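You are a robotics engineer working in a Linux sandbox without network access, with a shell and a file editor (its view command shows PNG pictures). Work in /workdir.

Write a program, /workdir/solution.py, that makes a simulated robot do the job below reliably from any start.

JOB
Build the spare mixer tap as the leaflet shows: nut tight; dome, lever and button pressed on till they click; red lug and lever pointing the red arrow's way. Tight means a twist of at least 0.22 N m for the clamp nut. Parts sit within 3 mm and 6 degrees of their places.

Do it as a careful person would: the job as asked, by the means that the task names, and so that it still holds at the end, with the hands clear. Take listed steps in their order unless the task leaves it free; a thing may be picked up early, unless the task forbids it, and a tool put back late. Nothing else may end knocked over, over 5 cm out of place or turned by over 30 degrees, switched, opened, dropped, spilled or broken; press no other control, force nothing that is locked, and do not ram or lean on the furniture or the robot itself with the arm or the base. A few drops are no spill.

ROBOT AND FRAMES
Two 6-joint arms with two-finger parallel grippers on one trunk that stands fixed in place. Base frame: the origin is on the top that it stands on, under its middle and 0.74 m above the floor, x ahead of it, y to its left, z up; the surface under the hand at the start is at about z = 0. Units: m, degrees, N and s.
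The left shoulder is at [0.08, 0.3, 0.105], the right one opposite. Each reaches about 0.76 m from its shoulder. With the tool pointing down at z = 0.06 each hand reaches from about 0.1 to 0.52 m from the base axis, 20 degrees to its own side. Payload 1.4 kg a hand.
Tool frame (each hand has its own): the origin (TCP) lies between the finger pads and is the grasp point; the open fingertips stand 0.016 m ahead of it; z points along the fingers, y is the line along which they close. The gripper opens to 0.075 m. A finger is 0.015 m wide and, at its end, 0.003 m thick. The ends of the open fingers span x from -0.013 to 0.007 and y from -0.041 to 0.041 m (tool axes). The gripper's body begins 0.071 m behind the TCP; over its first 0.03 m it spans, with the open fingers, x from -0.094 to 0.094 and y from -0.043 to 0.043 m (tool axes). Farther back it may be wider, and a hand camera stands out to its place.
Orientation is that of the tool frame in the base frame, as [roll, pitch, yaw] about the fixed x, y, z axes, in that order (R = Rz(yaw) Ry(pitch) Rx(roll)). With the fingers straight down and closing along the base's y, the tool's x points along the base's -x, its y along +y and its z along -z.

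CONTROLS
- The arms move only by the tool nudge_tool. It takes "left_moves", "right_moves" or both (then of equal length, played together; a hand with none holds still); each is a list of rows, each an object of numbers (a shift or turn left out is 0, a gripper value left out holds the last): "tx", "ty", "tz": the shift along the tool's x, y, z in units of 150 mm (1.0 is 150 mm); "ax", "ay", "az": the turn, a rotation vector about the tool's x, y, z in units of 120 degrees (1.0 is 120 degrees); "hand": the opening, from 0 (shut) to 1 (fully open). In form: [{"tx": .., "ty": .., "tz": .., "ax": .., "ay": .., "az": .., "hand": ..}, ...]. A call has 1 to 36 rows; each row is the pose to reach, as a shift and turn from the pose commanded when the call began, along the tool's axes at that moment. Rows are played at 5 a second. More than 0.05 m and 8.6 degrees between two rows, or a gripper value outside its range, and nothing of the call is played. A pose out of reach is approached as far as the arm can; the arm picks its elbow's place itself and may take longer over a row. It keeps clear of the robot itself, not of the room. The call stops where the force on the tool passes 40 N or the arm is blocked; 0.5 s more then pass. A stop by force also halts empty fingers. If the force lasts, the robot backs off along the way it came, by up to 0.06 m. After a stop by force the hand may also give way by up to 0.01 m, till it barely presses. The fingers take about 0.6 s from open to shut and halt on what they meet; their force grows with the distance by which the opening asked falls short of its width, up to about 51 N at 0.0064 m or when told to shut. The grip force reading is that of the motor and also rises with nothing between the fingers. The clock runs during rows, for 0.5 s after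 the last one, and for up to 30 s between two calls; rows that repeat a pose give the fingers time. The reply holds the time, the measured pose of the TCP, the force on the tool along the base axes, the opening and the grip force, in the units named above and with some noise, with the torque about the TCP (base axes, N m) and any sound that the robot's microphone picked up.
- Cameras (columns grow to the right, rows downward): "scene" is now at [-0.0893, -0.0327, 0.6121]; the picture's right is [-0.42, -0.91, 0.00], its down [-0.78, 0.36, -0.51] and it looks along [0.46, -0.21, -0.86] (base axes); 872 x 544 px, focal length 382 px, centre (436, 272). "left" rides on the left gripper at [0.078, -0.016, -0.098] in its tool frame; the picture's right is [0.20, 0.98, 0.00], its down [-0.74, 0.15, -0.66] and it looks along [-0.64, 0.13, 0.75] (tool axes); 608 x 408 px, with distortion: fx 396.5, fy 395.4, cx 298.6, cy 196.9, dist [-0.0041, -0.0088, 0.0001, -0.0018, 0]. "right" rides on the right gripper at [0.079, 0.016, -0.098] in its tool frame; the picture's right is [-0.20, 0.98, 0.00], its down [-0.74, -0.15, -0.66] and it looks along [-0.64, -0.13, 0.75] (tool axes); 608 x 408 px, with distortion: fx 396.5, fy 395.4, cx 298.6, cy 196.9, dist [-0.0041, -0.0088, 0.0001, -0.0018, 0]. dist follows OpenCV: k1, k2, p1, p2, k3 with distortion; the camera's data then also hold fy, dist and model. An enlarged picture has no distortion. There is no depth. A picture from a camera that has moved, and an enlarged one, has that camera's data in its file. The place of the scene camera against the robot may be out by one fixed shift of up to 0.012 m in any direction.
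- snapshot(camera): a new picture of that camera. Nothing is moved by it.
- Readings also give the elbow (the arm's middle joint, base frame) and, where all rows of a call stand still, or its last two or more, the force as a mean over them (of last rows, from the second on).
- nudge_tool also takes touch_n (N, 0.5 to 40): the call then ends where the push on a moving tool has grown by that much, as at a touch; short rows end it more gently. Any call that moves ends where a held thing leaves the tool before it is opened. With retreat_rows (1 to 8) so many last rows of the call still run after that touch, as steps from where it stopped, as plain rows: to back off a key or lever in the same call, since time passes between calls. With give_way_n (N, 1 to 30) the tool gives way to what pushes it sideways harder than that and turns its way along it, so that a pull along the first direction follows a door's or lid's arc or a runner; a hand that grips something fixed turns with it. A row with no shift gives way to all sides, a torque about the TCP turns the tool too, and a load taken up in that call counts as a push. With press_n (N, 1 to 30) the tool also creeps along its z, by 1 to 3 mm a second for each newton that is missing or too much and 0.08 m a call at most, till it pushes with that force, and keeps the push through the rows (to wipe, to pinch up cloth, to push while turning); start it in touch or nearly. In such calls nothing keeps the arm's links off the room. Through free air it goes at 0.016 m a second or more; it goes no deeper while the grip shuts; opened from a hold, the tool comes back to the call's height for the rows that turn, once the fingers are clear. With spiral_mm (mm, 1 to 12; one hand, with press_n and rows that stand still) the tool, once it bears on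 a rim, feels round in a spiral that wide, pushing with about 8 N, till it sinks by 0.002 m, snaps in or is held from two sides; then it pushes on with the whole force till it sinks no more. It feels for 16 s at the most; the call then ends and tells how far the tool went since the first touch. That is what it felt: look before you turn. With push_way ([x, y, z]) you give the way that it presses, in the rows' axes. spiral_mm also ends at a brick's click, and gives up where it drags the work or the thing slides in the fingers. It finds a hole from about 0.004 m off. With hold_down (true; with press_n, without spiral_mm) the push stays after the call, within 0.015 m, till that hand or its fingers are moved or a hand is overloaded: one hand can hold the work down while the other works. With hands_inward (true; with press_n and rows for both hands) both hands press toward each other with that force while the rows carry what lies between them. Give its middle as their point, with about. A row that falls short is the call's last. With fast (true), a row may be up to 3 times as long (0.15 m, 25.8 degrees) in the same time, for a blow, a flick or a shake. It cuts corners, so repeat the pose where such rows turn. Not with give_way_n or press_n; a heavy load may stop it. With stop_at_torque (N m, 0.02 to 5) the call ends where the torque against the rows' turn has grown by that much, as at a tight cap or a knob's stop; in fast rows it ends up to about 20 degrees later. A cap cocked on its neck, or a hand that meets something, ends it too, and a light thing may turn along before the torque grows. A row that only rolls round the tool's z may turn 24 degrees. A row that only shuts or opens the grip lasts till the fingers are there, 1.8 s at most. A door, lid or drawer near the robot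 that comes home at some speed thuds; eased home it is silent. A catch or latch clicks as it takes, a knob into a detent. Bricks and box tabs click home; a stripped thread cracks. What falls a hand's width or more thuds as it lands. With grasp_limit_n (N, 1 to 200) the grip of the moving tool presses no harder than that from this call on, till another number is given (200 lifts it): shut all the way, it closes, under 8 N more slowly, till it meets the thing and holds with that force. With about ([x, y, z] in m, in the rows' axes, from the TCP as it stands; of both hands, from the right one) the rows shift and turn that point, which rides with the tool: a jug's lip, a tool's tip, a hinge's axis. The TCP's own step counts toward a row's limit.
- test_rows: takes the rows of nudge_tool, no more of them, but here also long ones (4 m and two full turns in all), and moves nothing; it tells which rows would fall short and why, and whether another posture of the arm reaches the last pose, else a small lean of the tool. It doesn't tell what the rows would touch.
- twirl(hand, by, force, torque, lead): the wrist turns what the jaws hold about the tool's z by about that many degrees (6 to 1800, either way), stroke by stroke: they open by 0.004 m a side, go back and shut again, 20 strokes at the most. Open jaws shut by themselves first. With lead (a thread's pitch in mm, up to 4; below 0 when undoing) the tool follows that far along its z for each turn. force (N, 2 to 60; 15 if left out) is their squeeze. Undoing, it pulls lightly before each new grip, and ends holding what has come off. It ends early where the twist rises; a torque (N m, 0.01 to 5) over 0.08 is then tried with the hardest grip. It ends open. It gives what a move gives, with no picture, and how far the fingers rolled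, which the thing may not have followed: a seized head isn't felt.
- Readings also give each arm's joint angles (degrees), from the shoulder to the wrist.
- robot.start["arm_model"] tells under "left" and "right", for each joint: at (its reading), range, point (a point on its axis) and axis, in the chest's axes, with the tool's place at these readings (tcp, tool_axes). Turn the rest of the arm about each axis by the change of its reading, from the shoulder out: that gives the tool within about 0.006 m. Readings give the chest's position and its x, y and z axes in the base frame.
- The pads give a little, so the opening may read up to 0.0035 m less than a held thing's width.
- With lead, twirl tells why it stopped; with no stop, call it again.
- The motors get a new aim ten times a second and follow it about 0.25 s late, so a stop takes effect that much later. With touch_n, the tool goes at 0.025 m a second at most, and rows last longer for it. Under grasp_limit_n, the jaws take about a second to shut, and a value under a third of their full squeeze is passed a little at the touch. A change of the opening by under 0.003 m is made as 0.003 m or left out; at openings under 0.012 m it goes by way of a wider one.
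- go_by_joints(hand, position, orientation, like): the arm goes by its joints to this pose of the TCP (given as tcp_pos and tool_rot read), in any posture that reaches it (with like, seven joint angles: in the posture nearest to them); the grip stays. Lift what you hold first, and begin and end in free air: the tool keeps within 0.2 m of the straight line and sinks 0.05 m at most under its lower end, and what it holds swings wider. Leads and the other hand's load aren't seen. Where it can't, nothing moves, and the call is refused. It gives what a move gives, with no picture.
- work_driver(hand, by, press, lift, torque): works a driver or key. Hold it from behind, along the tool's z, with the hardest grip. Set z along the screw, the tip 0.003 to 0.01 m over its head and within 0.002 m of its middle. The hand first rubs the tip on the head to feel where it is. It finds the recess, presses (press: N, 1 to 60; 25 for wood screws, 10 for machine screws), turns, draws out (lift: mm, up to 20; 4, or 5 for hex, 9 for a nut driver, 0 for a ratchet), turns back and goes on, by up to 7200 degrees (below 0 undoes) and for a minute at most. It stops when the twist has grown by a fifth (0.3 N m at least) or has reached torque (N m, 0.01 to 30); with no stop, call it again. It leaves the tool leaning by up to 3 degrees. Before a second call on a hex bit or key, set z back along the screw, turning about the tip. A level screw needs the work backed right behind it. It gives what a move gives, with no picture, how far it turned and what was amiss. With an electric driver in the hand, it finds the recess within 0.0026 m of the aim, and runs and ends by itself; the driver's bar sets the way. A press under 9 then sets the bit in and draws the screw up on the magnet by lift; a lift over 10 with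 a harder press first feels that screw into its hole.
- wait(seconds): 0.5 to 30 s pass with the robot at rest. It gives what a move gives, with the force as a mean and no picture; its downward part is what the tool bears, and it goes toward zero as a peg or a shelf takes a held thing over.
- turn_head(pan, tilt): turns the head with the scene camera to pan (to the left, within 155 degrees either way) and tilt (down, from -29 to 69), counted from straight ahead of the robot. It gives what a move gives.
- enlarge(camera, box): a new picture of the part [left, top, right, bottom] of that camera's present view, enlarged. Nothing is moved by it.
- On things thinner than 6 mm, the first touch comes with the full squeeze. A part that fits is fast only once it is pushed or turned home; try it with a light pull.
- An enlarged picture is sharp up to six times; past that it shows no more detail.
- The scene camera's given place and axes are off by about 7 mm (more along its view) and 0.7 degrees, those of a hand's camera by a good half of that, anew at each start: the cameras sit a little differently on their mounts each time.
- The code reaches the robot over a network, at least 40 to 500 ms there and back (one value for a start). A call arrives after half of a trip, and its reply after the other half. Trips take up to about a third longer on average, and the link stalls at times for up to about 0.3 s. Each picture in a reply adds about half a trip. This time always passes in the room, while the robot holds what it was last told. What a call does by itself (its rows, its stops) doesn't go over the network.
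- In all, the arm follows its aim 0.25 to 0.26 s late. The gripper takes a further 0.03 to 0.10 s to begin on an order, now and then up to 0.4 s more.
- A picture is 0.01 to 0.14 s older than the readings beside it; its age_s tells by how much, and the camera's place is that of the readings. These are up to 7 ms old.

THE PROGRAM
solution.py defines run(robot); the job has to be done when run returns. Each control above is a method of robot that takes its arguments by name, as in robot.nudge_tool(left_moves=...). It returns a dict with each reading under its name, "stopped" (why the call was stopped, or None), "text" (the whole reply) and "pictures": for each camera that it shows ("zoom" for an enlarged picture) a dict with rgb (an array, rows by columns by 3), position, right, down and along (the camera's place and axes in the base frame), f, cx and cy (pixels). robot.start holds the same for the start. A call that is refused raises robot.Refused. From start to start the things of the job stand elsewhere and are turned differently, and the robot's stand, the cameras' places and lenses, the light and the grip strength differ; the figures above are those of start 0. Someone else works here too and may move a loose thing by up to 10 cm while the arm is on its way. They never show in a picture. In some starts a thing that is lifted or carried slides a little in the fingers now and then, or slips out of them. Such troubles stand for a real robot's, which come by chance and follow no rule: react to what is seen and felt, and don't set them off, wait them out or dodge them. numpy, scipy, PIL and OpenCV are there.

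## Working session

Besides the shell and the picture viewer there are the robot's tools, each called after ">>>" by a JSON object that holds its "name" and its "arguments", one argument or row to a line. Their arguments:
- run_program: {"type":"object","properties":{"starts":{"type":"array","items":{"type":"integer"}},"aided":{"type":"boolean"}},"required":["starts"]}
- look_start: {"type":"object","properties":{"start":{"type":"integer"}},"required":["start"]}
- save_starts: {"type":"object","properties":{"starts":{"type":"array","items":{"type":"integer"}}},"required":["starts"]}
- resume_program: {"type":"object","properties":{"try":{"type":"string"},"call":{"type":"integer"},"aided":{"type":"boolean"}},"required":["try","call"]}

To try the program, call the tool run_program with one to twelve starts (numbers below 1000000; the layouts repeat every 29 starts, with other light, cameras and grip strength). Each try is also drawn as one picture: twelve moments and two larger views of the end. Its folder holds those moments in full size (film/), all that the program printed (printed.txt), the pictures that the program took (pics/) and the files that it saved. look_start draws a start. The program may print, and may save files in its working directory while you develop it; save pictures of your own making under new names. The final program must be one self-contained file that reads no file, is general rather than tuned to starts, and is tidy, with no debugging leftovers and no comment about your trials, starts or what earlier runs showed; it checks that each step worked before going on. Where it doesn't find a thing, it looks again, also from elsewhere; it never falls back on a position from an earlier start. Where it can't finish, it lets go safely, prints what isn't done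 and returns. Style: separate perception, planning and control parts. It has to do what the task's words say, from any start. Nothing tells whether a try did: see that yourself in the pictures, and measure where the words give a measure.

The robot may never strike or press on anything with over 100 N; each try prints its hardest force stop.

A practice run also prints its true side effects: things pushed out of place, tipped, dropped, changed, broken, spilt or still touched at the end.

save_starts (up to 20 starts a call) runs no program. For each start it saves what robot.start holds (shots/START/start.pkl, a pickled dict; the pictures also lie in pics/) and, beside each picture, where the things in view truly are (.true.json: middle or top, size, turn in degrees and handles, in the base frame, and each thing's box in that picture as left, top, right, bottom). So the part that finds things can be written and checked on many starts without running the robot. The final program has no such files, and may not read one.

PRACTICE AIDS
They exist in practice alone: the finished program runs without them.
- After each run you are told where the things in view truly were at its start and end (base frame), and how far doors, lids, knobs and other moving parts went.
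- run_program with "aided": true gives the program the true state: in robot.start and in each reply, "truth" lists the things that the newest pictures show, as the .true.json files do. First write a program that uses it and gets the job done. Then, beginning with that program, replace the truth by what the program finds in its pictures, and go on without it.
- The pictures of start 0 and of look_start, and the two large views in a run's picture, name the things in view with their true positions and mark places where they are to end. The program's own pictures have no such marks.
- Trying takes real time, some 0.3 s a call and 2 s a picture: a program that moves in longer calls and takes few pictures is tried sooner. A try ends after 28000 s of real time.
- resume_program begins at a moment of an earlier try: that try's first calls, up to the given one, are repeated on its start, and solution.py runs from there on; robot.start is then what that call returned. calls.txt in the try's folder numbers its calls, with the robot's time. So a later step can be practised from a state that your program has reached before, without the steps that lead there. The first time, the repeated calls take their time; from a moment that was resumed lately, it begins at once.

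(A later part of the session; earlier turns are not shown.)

```bash
cd /workdir; cat src/a_geometry.py | sed -n 1,200p
```

```text
import functools
import math

import cv2
import numpy as np
from scipy.optimize import least_squares
from scipy.spatial import ConvexHull
from scipy.spatial.transform import Rotation

# ======================================================================================
# GEOMETRY: poses are 4x4 matrices, lengths are metres, angles are radians
# ======================================================================================

MM = 0.001
DEG = math.pi / 180
UP = np.array([0.0, 0.0, 1.0])


def pose(position=(0, 0, 0), rotation=None):
    T = np.eye(4)
    T[:3, 3] = position
    if rotation is not None:
        T[:3, :3] = rotation
    return T


def shift(x=0.0, y=0.0, z=0.0):
    return pose((x, y, z))


def turn_x(a):
    c, s = math.cos(a), math.sin(a)
    return np.array([[1, 0, 0, 0], [0, c, -s, 0], [0, s, c, 0], [0, 0, 0, 1.0]])


def turn_y(a):
    c, s = math.cos(a), math.sin(a)
    return np.array([[c, 0, s, 0], [0, 1, 0, 0], [-s, 0, c, 0], [0, 0, 0, 1.0]])


def turn_z(a):
    c, s = math.cos(a), math.sin(a)
    return np.array([[c, -s, 0, 0], [s, c, 0, 0], [0, 0, 1, 0], [0, 0, 0, 1.0]])


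def twist(x):
    """Pose from six numbers: a shift and a rotation vector."""
    return pose(x[:3], cv2.Rodrigues(np.array(x[3:6], float))[0])


def untwist(T):
    return np.r_[T[:3, 3], Rotation.from_matrix(T[:3, :3]).as_rotvec()]


def inv(T):
    return pose(-T[:3, :3].T @ T[:3, 3], T[:3, :3].T)


def apply(T, points):
    return np.asarray(points) @ T[:3, :3].T + T[:3, 3]


def carried(T, points):
    """The points (n x 3) under each pose of a stack."""
    return points @ np.swapaxes(T[..., :3, :3], -1, -2) + T[..., None, :3, 3]


def moved(T, x):
    """T shifted and turned about its own origin, along the axes of its parent frame."""
    D = twist(x)
    return pose(T[:3, 3] + D[:3, 3], D[:3, :3] @ T[:3, :3])


def offset(A, B):
    """The six numbers with which moved() takes A to B."""
    return np.r_[B[:3, 3] - A[:3, 3], Rotation.from_matrix(B[:3, :3] @ A[:3, :3].T).as_rotvec()]


def raised(T, height):
    """Poses moved straight up, each by its own height or all by the same."""
    return T + np.multiply.outer(height, shift(z=1) - np.eye(4))


def unit(v):
    return v / (np.linalg.norm(v, axis=-1, keepdims=True) + 1e-12)


def norm(v):
    return float(np.linalg.norm(v))


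def wrap(a):
    return (a + math.pi) % (2 * math.pi) - math.pi


def yaw_of(T):
    return math.atan2(T[1, 0] - T[0, 1], T[0, 0] + T[1, 1])


def tilt_of(T):
    return math.acos(min(1.0, max(-1.0, T[2, 2])))


class Mesh:
    """Closed or open triangle surface that knows which of its edges show in a picture."""

    def __init__(self, vertices, faces, lines=(), crease=50 * DEG):
        self.vertices, self.faces = np.array(vertices, float), np.array(faces, int).reshape(-1, 3)
        a, b, c = self.vertices[self.faces].transpose(1, 0, 2)
        self.normals = unit(np.cross(b - a, c - a))
        owners = {}
        for k, face in enumerate(self.faces.tolist()):
            for i in range(3):
                owners.setdefault(tuple(sorted((face[i], face[i - 1]))), []).append(k)
        self.edges = np.array(list(owners), int).reshape(-1, 2)
        self.sides = np.array([(o[0], o[-1]) for o in owners.values()], int).reshape(-1, 2)
        bend = (self.normals[self.sides[:, 0]] * self.normals[self.sides[:, 1]]).sum(1)
        drawn = {tuple(sorted(line)) for line in lines}
        self.sharp = (bend < math.cos(crease)) | np.array([e in drawn for e in owners])

    def __add__(self, other):
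        both = object.__new__(Mesh)
        count = len(self.vertices)
        both.vertices = np.vstack([self.vertices, other.vertices])
        both.faces = np.vstack([self.faces, other.faces + count])
        both.normals = np.vstack([self.normals, other.normals])
        both.edges = np.vstack([self.edges, other.edges + count])
        both.sides = np.vstack([self.sides, other.sides + len(self.faces)])
        both.sharp = np.r_[self.sharp, other.sharp]
        return both

    def at(self, T):
        placed = object.__new__(Mesh)
        placed.__dict__.update(self.__dict__, vertices=apply(T, self.vertices), normals=self.normals @ T[:3, :3].T)
        return placed

    def facing(self, eye):
        return ((eye - self.vertices[self.faces[:, 0]]) * self.normals).sum(1) > 0

    def outline(self, eye):
        """Vertex pairs of the creases and contours that face the eye."""
        front = self.facing(eye)[self.sides]
        return self.edges[(front[:, 0] != front[:, 1]) | (self.sharp & front.any(1))]

    def hides(self, eye, points, gap=0.8 * MM):
        """Which of the points lie behind this surface, seen from the eye."""
        a, b, c = (self.vertices[self.faces[self.facing(eye)]] - eye).transpose(1, 0, 2)
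        rays = points - eye
        volume = (a * np.cross(b, c)).sum(1)
        u, v, w = (rays.astype(np.float32) @ (np.cross(p, q) / volume[:, None]).T.astype(np.float32)
                   for p, q in ((b, c), (c, a), (a, b)))
        beyond = 1 + gap / np.linalg.norm(rays, axis=1, keepdims=True)
        return ((u > 1e-5) & (v > 1e-5) & (w > 1e-5) & (u + v + w > beyond)).any(1)


def loft(loops, drawn=(), caps=True, crease=50 * DEG):
    """Skin over loops of equal length, each anticlockwise seen from the next; drawn loops always show."""
    count = len(loops[0])
    faces = []
    for base in range(0, count * (len(loops) - 1), count):
        for i in range(count):
            j = (i + 1) % count
            faces += [(base + i, base + j, base + count + j), (base + i, base + count + j, base + count + i)]
    if caps:
        last = count * (len(loops) - 1)
        for i in range(1, count - 1):
            faces += [(0, i + 1, i), (last, last + i, last + i + 1)]
    lines = [(k * count + i, k * count + (i + 1) % count) for k in drawn for i in range(count)]
    return Mesh(np.vstack(loops), faces, lines, crease)


def lathe(profile, drawn=(), caps=True, sides=40, crease=50 * DEG):
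    """Turned body from (radius, height) pairs in millimetres, outside upward and inside downward."""
    a = np.arange(sides) * 2 * math.pi / sides
    grow = MM * (1 + (math.pi / sides) ** 2 / 3)
    return loft([np.c_[r * grow * np.cos(a), r * grow * np.sin(a), np.full(sides, z * MM)] for r, z in profile],
                drawn, caps, crease)


def prism(outline, low, high):
    """Upright prism over a convex anticlockwise outline, in millimetres."""
    return loft([np.c_[outline, np.full(len(outline), z)] * MM for z in (low, high)])


def box(x0, x1, y0, y1, z0, z1):
    return prism([(x0, y0), (x1, y0), (x1, y1), (x0, y1)], z0, z1)


def hull(points, crease=25 * DEG):
    """Convex body round points in millimetres."""
    points = np.array(points, float) * MM
    body = ConvexHull(points)
    faces = body.simplices.copy()
    a, b, c = points[faces].transpose(1, 0, 2)
    flipped = (np.cross(b - a, c - a) * body.equations[:, :3]).sum(1) < 0
    faces[flipped] = faces[flipped, ::-1]
    return Mesh(points, faces, crease=crease)
```

```bash
cd /workdir; wc -l src/*.py; ls runs | tail -20; ls dev
```

```text
   197 src/a_geometry.py
   176 src/b_shapes.py
   184 src/c_vision.py
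   182 src/d_kinematics.py
   302 src/e_finding.py
   155 src/e_locating.py
   677 src/f_planning.py
   229 src/g_control.py
   369 src/h_skills.py
   233 src/i_survey.py
   193 src/j_job.py
  2897 total
022_start53
022_start54
022_start56
022_start57
022_start58
023_start0
024_start62
024_start72
024_start73
024_start75
024_start76
024_start78
024_start81
024_start82
024_start83
024_start85
024_start86
024_start87
025_start0
025_start1
bias.py
bl1.py
board1.py
board2.py
brdz.py
brdz2.py
brdz3.py
ca1.py
ca2.py
ca3.py
cal.txt
cal2.pkl
col1.py
common.py
ctl0.py
cy1.py
det1.py
det2.py
do1.py
ed.py
errm.py
exp1.py
exp10.py
exp2.py
exp3.py
exp4.py
exp5.py
exp6.py
exp7.py
exp8.py
exp8s.py
exp9.py
fake.py
fing.py
fing2.py
fing3.py
hooks.py
hs1.py
id1.py
id2.py
it2.py
k0.py
kin.py
lib.py
lv1.py
lv2.py
lv3.py
lv4.py
mats.pkl
mats.py
mkcal.py
mkset.py
mksp.py
mont.py
oor.py
oor2.py
oor3.py
p.py
pathb.py
plan1.py
pr1.py
pr2.py
pr3.py
pr4.py
pr5.py
pr6.py
pr7.py
pr8.py
pr9.py
pre.py
q.py
r.sh
rep.py
selfc.py
selfc2.py
set
show.py
showc.py
shp1.py
shp2.py
shp3.py
shp4.py
shp5.py
sl2.py
sl3.py
slips.py
st1.py
sup1.py
t.py
v.py
wall1.py
why.py
why2.py
why3.py
why4.py
```

```bash
cd /workdir; cat src/j_job.py
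```

```text
# ======================================================================================
# THE JOB: the leaflet's steps in their order, each checked and tried again where it failed
# ======================================================================================

ATTEMPTS = 12


class Job:
    def __init__(self, robot):
        self.worker = Worker(robot)
        self.room, self.hands, self.surveyor = self.worker.room, self.worker.hands, Surveyor(self.worker)
        self.steps, self.done = leaflet_steps(), 0
        self.spout_step = next(step for step in self.steps if step.shape is SPOUT)

    def persist(self, action, *arguments):
        """Tries an action till it works, clearing up after each mishap."""
        for _ in range(3):
            try:
                return action(*arguments)
            except Trouble as trouble:
                self.recover(trouble)
        return action(*arguments)

    def holder(self):
        return next((hand for hand in self.hands.values() if hand.load is not None), None)

    def free_hands(self, keep=False):
        """Parks the hands, and sets down what they hold unless it is to be kept."""
        for _ in range(4):
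            try:
                for hand in self.hands.values():
                    if np.abs(hand.goal - PARKED[hand.side]).max() > 3 * DEG:
                        self.worker.withdraw(hand)
                if self.holder() and not keep:
                    self.worker.park(but=self.holder())
                    self.put_down(self.holder())
                return self.worker.park()
            except Trouble as trouble:
                print(f"While clearing up, {trouble}.")

    def recover(self, trouble, step=None, keep=False):
        """Frees the hands after a mishap and looks round again, at need also with the hands' cameras."""
        print(f"Trying again, as {trouble}.")
        self.free_hands(keep)
        try:
            self.surveyor.survey(step)
            if step and not self.room.all(step.shape):
                self.surveyor.search_by_hand([step.shape])
        except Trouble as more:
            print(f"While looking round, {more}.")
            self.free_hands(keep)

    def put_down(self, hand):
        step = next(step for step in self.steps if step.shape is hand.load.shape)
        self.worker.set_down(hand, plan_put_down(self.room, self.worker.space(hand), hand.load, step,
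                                                 inv(hand.held), hand.opening()))

    def prepare(self):
        self.worker.unfold()
        self.persist(self.surveyor.survey)
        for hand in self.hands.values():
            self.persist(self.worker.calibrate, hand)
            self.persist(self.worker.park)
        self.persist(self.surveyor.search_by_hand, [step.shape for step in self.steps])

    def fetch(self, step, fines):
        """Gets a part of this step into a hand, and by way of the mat if need be, so that it can go home."""
        for _ in range(5):
            under_spout = apply(self.room.board.T, (0.13, 0, 0))
            plans = [(plan_carry(self.room, thing, step, fines), thing) for thing in self.room.all(step.shape)]
            if not plans:
                raise Missing(f"the {step.shape.name} was not found")
            carry, thing = min(plans, key=lambda plan: plan[0].cost - 99 * self.room.on_tap(plan[1].T)
                               - 5 * (norm(plan[1].T[:3, 3] - under_spout) < 0.13))
            if not np.isfinite(carry.cost):
                thing.lost = True
                raise Trouble(f"the {step.shape.name} cannot be taken where it lies")
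            hand, grips = self.hands[carry.side], step.grasps.T
            alike = np.einsum("nij,ij->n", grips[:, :3, :3], grips[carry.grasp, :3, :3]) > 2.85
            self.worker.park(but=hand)
            try:
                if not self.worker.take(hand, thing, step, carry.grasp):
                    continue
            except Trouble as trouble:
                fines[carry.side] += alike * (1.0 if isinstance(trouble, Missing) else 4.0)
                raise
            if carry.spot is None:
                fines[carry.side] += 0.7 * alike
                return hand
            self.worker.set_down(hand, carry.spot)
            self.worker.park()
            self.surveyor.survey(step)
        raise Trouble(f"no grasp brings the {step.shape.name} home")

    def seated(self, thing, step):
        """Whether the part shows on the tap at its height, level and turned the right way."""
        self.worker.park()
        if not self.surveyor.inspect(thing, step):
            return False
        T = inv(self.room.board.T) @ thing.T
        turned = np.abs(wrap(step.yaws - yaw_of(T))).min() if step.keyed else 0.0
        slack = 0.0045 if step.crown or step.shape is NUT else 0.0025
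        return T[2, 3] < step.home + slack and tilt_of(T) < 5 * DEG and turned < 5 * DEG

    def mount(self, step):
        """Brings one part home on the tap; returns it."""
        fines = {side: np.zeros(len(step.grasps.T)) for side in self.hands}
        self.surveyor.remember()
        for attempt in range(ATTEMPTS):
            try:
                for thing in self.surveyor.lying():
                    if attempt and thing.shape is step.shape and self.room.on_tap(thing.T) and self.seated(thing, step):
                        return thing
                if not self.holder():
                    self.make_way()
                hand = self.holder() or self.fetch(step, fines)
                thing, clicks = hand.load, self.worker.rig.clicks
                home = self.worker.slide_on(hand, step, self.worker.hover(hand, step, step.snug or attempt > 1))
                if step.crown:
                    self.worker.press(hand, home[:3, 3], clicks)
                self.worker.let_go(hand)
                if self.seated(thing, step):
                    return thing
                raise Trouble(f"the {step.shape.name} does not sit right")
            except Trouble as trouble:
                self.recover(trouble, step, keep=attempt % 2 == 0 and not isinstance(trouble, Awkward))
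        raise Trouble(f"the {step.shape.name} could not be fitted")

    def make_way(self):
        """Swivels the spout aside where it hinders the next step."""
        later = self.steps[self.done:]
        for spout in self.room.all(SPOUT, fitted=True):
            now = yaw_of(inv(self.room.board.T) @ spout.T)
            if later[0] is self.steps[self.steps.index(self.spout_step) + 1] or hindrance(self.room, spout, now, later[:1]) > 5:
                self.point_spout(best_spout_yaw(self.room, spout, later))

    def point_spout(self, yaw):
        """Swivels the spout till it shows pointing along that yaw from the arrow."""
        spout, aim, arrived = self.room.all(SPOUT, fitted=True)[0], yaw, False
        for attempt in range(7):
            self.worker.park()
            if not self.surveyor.inspect(spout, self.spout_step):
                raise Missing("the spout does not show on the tap")
            self.room.seat(spout, self.spout_step.home)
            miss = wrap(yaw_of(inv(self.room.board.T) @ spout.T) - yaw)
            if abs(miss) < (12 if yaw or self.done < len(self.steps) else 1.2 + 0.5 * attempt) * DEG:
                return
            aim -= arrived * np.clip(miss, -4 * DEG, 4 * DEG)
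            arrived = self.worker.swivel(spout, self.spout_step, aim)
        raise Trouble("the spout does not point the right way")

    def screw_down(self, nut, step, height):
        """Tightens the nut that was put on at that height."""
        self.worker.tighten(nut, step)
        self.worker.park()
        if self.surveyor.inspect(nut, step) and nut.T[2, 3] > max(height, step.home) - 0.002:
            raise Trouble("the nut has not gone down")
        self.room.seat(nut, step.home - THREAD_RUN)

    def click_home(self, thing, step):
        if not self.worker.press_on_top(thing, step):
            raise Trouble(f"the {step.shape.name} did not click")

    def build(self):
        for step in self.steps[self.done:]:
            clicks = self.worker.rig.clicks
            thing = self.mount(step)
            height = thing.T[2, 3]
            self.room.seat(thing, step.home)
            if step.shape is NUT:
                self.persist(self.screw_down, thing, step, height)
            if step.crown and self.worker.rig.clicks == clicks:
                self.persist(self.click_home, thing, step)
            self.done += 1
        self.persist(self.point_spout, 0.0)

    def give_up(self, trouble):
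        """Lets go safely and tells what is left to do."""
        self.free_hands()
        left = [step.shape.name for step in self.steps[self.done:]] or ["the spout's direction"]
        print(f"Stopped, as {trouble}. Not done: {', '.join(left)}.")


def run(robot):
    job = Job(robot)
    try:
        job.prepare()
        job.build()
        print("The tap is built.")
    except Trouble as trouble:
        job.give_up(trouble)
```

```bash
cd /workdir; cat src/i_survey.py
```

```text
# ======================================================================================
# PERCEPTION: keeping the room up to date
# ======================================================================================

AHEAD = (-10, 57)
LOOKS = (AHEAD, (-48, 55), (30, 55))


class Surveyor:
    """Finds the things on the mat and measures those on the tap, while the arms are parked."""

    def __init__(self, worker):
        self.worker, self.room, self.head = worker, worker.room, worker.head
        self.mat_points, self.forgotten = np.zeros((0, 2)), []
        self.cells = self.odds = self.before = None

    def face_board(self):
        if self.head.angles != AHEAD:
            self.head.turn(*AHEAD)

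    def lacking(self):
        """The patterns of the things whose places are not known."""
        return [pattern for pattern in PATTERNS if sum(t.shape is pattern.shape for t in self.room.things) < pattern.count]

    def lying(self):
        """The things that are neither fitted nor held."""
        return [thing for thing in self.room.things
                if not thing.fitted and all(thing is not hand.load for hand in self.worker.hands.values())]

    def forget(self, thing):
        self.room.things.remove(thing)
        self.forgotten.append(thing)

    def chart(self, view):
        """Sorts a view into paints, leaving out the robot and what lies beyond the mat."""
        chart, hands = Chart(view), self.worker.hands.values()
        if self.room.board is None or self.head.angles not in self.head.errors:
            self.mat_points = np.vstack([self.mat_points, chart.mat_points()])
            if len(self.mat_points) < 8:
                raise Missing("the mat does not show")
            self.room.set_mat(mat_borders(self.mat_points))
        chart.hide_robot([TRUNK_FOOT] + [solid for hand in hands for solid in self.room.arm_solids(hand.side, hand.q())])
        chart.hide_beyond(self.room.mat)
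        for hand in hands:
            chart.hide(fingers_at(hand.opening()), hand.tool())
            if hand.load is not None:
                chart.hide(hand.load.shape.mesh, hand.part())
        return chart

    def examine(self, eye, pattern, poses, itself=None):
        """Looks closely at a place where a thing may lie; gives its pose if it does."""
        shape, room = pattern.shape, self.room
        view = eye.picture(np.vstack([apply(T, shape.skin) + 0.015 * way for T in poses for way in CORNERS]))
        back = inv(view.T)
        blockers = view.fingers + [(thing.shape.mesh, back @ thing.T) for thing in room.things if thing is not itself]
        T, fit = identify(view, pattern, poses, blockers, room.supports(itself))
        shown = view.inside(view.project(apply(T, shape.skin))).mean()
        return T if fit.support > pattern.least and fit.count > 60 and (shown > 0.6 or shape in FIXTURES) else None

    def search(self, eye, chart, pattern):
        """Yields the poses of such things that a chart shows."""
        for (poses, _), _ in zip(chart.search(pattern), range(3 + pattern.count)):
            T = self.examine(eye, pattern, poses + self.on_deck(chart.view, pattern.shape, poses))
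            if T is not None:
                yield T

    def on_deck(self, view, shape, poses):
        """The poses on top of the board that look much like these on the mat."""
        if shape in FIXTURES:
            return []
        rays = [view.T[:3, 3] - apply(T, shape.middle) for T in poses]
        poses = [pose(ray * DECK * MM / ray[2]) @ T for ray, T in zip(rays, poses)]
        return [T for T in poses if distance(self.room.board.solids()[:1], apply(T, shape.middle)[None])[0] < shape.top]

    def find_board(self):
        """Finds the board for the first time; that sight of it levels the base frame."""
        for angles in LOOKS:
            for T in self.search(self.head, self.chart(self.head.turn(*angles)), BOARD_PATTERN):
                self.room.board = Thing(BOARD, T, fitted=True)
                self.room.things.append(self.room.board)
                return self.look(angles)
        raise Missing("the board was not found")

    def check_board(self):
        """Makes sure that the board stands where it stood, or finds where it has been pushed."""
        view, known = self.look(AHEAD), self.room.board.T
        T = self.examine(self.head, BOARD_PATTERN, [known], self.room.board)
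        if T is None:
            rough, _ = locate(view, self.room.tap_mesh(), known, [0.1, 0.1, 0.002, 0.01, 0.01, 0.2], [], 0.12,
                              np.arange(-4, 5) * 0.08)
            T = self.examine(self.head, BOARD_PATTERN, [rough], self.room.board)
        if T is None:
            raise Missing("the board is not where it was")
        T = min((T, T @ turn_z(math.pi)), key=lambda T: norm(offset(known, T)[3:]))
        if norm(offset(known, T) * (1, 1, 1, 0, 0, 0.1)) > 0.002:
            self.room.move_board(T)

    def look(self, angles):
        """The whole view at this pan and tilt, where the camera's error is measured on the board once."""
        view = self.head.turn(*angles)
        if angles not in self.head.errors:
            self.chart(view)
            close = self.head.picture(apply(self.room.board.T, BOARD.skin))
            seen, fit = sight_board(close, self.room.board, [], False)
            error = inv(close.told) @ (self.room.board.T @ inv(seen) if fit.support > 0.5 else close.T)
            self.head.errors[angles] = error
            view.T = self.head.camera()
        return view

    def in_view(self, chart, thing):
        points = apply(thing.T, thing.shape.skin)
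        shown = chart.shows(points)
        for other in self.room.things:
            if other is not thing:
                shown &= ~other.shape.mesh.hides(apply(inv(other.T), chart.view.T[:3, 3]), apply(inv(other.T), points))
        return shown.mean() > 0.7

    def recheck(self, chart, doubted):
        """Measures anew the things whose paints do not show where they should, and those of the doubted shape."""
        for thing in self.lying():
            pattern = PATTERN_OF[thing.shape]
            if not self.room.on_tap(thing.T) and self.in_view(chart, thing) \
                    and (thing.shape is doubted or chart.match(pattern, thing.T) < 0.58):
                T = self.examine(self.head, pattern, [thing.T], thing)
                if T is None:
                    self.forget(thing)
                else:
                    thing.T = T

    def add_found(self, eye, chart, patterns):
        for pattern in patterns:
            for T in self.search(eye, chart, pattern):
                self.room.things.append(Thing(pattern.shape, T))
                if pattern.shape not in (STAND, REST):
                    chart.hide(pattern.shape.mesh, T)
                if pattern not in self.lacking():
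                    break

    def take_in(self, eye, view, doubted=None):
        """Forgets what is no longer where a view should show it, and adds what it shows of the lacking things."""
        chart = self.chart(view)
        if eye is self.head:
            self.recheck(chart, doubted)
        for thing in self.room.things:
            if thing.shape not in (STAND, REST):
                chart.hide(thing.shape.mesh, thing.T)
        self.add_found(eye, chart, self.lacking())
        self.weigh_cells(chart, eye is self.head)

    def weigh_cells(self, chart, from_afar):
        """A lacking thing is not where the mat shows bare, and likelier where something unknown shows, unless close
        looks keep failing to tell what that is."""
        spots = self.cells + lattice((-0.009, 0, 0.009), (-0.009, 0, 0.009), 0)[:, None]
        shown, bare = (np.array([chart.shows(points, paint) for points in spots]) for paint in (None, "mat"))
        odd = (shown & ~bare).any(0) & (self.odds > 0)
        self.odds[odd] = np.where(from_afar | (self.odds[odd] == 1), 4, 0.4 * self.odds[odd])
        self.odds[bare.all(0)] = 0

    def survey(self, step=None):
        """Brings the room up to date with the scene camera; the parts for this step are found anew."""
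        if self.room.board is None:
            self.find_board()
        else:
            self.check_board()
        for thing in self.lying():
            if thing.lost or (step and self.room.on_tap(thing.T) and not self.inspect(thing, step)):
                self.forget(thing)
        self.cells = self.room.mat_cells()
        self.odds = np.ones(len(self.cells))
        for angles in LOOKS:
            self.take_in(self.head, self.look(angles), step.shape if step and angles == AHEAD else None)
            if not self.lacking():
                break
        self.face_board()
        for old in [thing for thing in self.forgotten if step and thing.shape is step.shape][-1:]:
            self.trace_back(Thing(old.shape, old.T), step)

    def remember(self):
        """Keeps a view of the room as it is, against which a fallen part will stand out."""
        self.before = self.look(AHEAD)

    def trace_back(self, thing, step):
        """Looks for a part that does not show on the mat: on the tap, where it last was, and on the other things."""
        pattern = PATTERN_OF[thing.shape]
        if pattern not in self.lacking():
            return
        T = thing.T if self.inspect(thing, step, 0.6) else self.examine(self.head, pattern, [thing.T])
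        if T is not None:
            self.room.things.append(Thing(thing.shape, T))
        elif self.before is not None:
            chart = self.chart(self.look(AHEAD))
            chart.keep_changes(self.before)
            self.add_found(self.head, chart, [pattern])

    def search_by_hand(self, wanted):
        """Looks with the hands' cameras where the scene camera cannot, first near the last known places, for as
        long as one of the wanted shapes is lacking."""
        for seed in range(20):
            weights = self.odds * (distance(self.room.solids(), self.cells) > 0.008)
            if not any(pattern.shape in wanted for pattern in self.lacking()) or not weights.any():
                break
            for old in [thing for thing in self.forgotten if thing.shape in wanted][-2:]:
                weights *= np.where(np.linalg.norm(self.cells[:, :2] - old.middle()[:2], axis=1) < 0.13, 5, 1)
            cells, weights = self.cells[weights > 0], weights[weights > 0]
            gain, q, hand = max(((*next_search_view(self.room.space(hand.side), cells, weights, seed), hand)
                                 for hand in self.worker.hands.values() if hand.load is None), key=lambda plan: plan[0])
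            if gain > 0:
                self.worker.park(but=hand)
                self.worker.travel(hand, q, FULL_OPENING)
                view = hand.picture()
                self.odds[np.linalg.norm(view.project(self.cells) - view.centre + (0, 60), axis=1) < 120] *= 0.7
                self.take_in(hand, view)
        self.worker.park()

    def inspect(self, thing, step, least=0.4):
        """Measures a part on the tap and puts its pose right; tells whether it is there at all."""
        board, shape = self.room.board.T, step.shape
        self.face_board()
        yaw = yaw_of(inv(board) @ thing.T)
        yaw = step.yaws[np.abs(wrap(step.yaws - yaw)).argmin()] if step.keyed else yaw
        rises = np.arange(-THREAD_RUN * (shape is NUT), min(step.entry - step.home, 0.03) + 0.002, 0.004)
        homes = [shift(z=step.home + rise) @ turn_z(yaw) for rise in rises]
        if shape is SPOUT:
            homes += [homes[0] @ turn_z(aside * DEG) for aside in (-12, -9, -6, -3, 3, 6, 9, 12)]
        view = self.head.picture(np.vstack([apply(board @ T, shape.skin) + 0.012 * way
                                            for T in homes for way in CORNERS]))
        swing = {SPOUT: 0.15, CARTRIDGE: 0.06, LEVER: 0.06, GASKET: 0.02, PLATE: 0.02}.get(shape, 1e-4)
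        T, fit = locate_on_tap(view, board, self.room.tap_mesh([thing]), shape, homes, swing, [])
        if fit.support > least:
            thing.T = board @ T
        return fit.support > least
```

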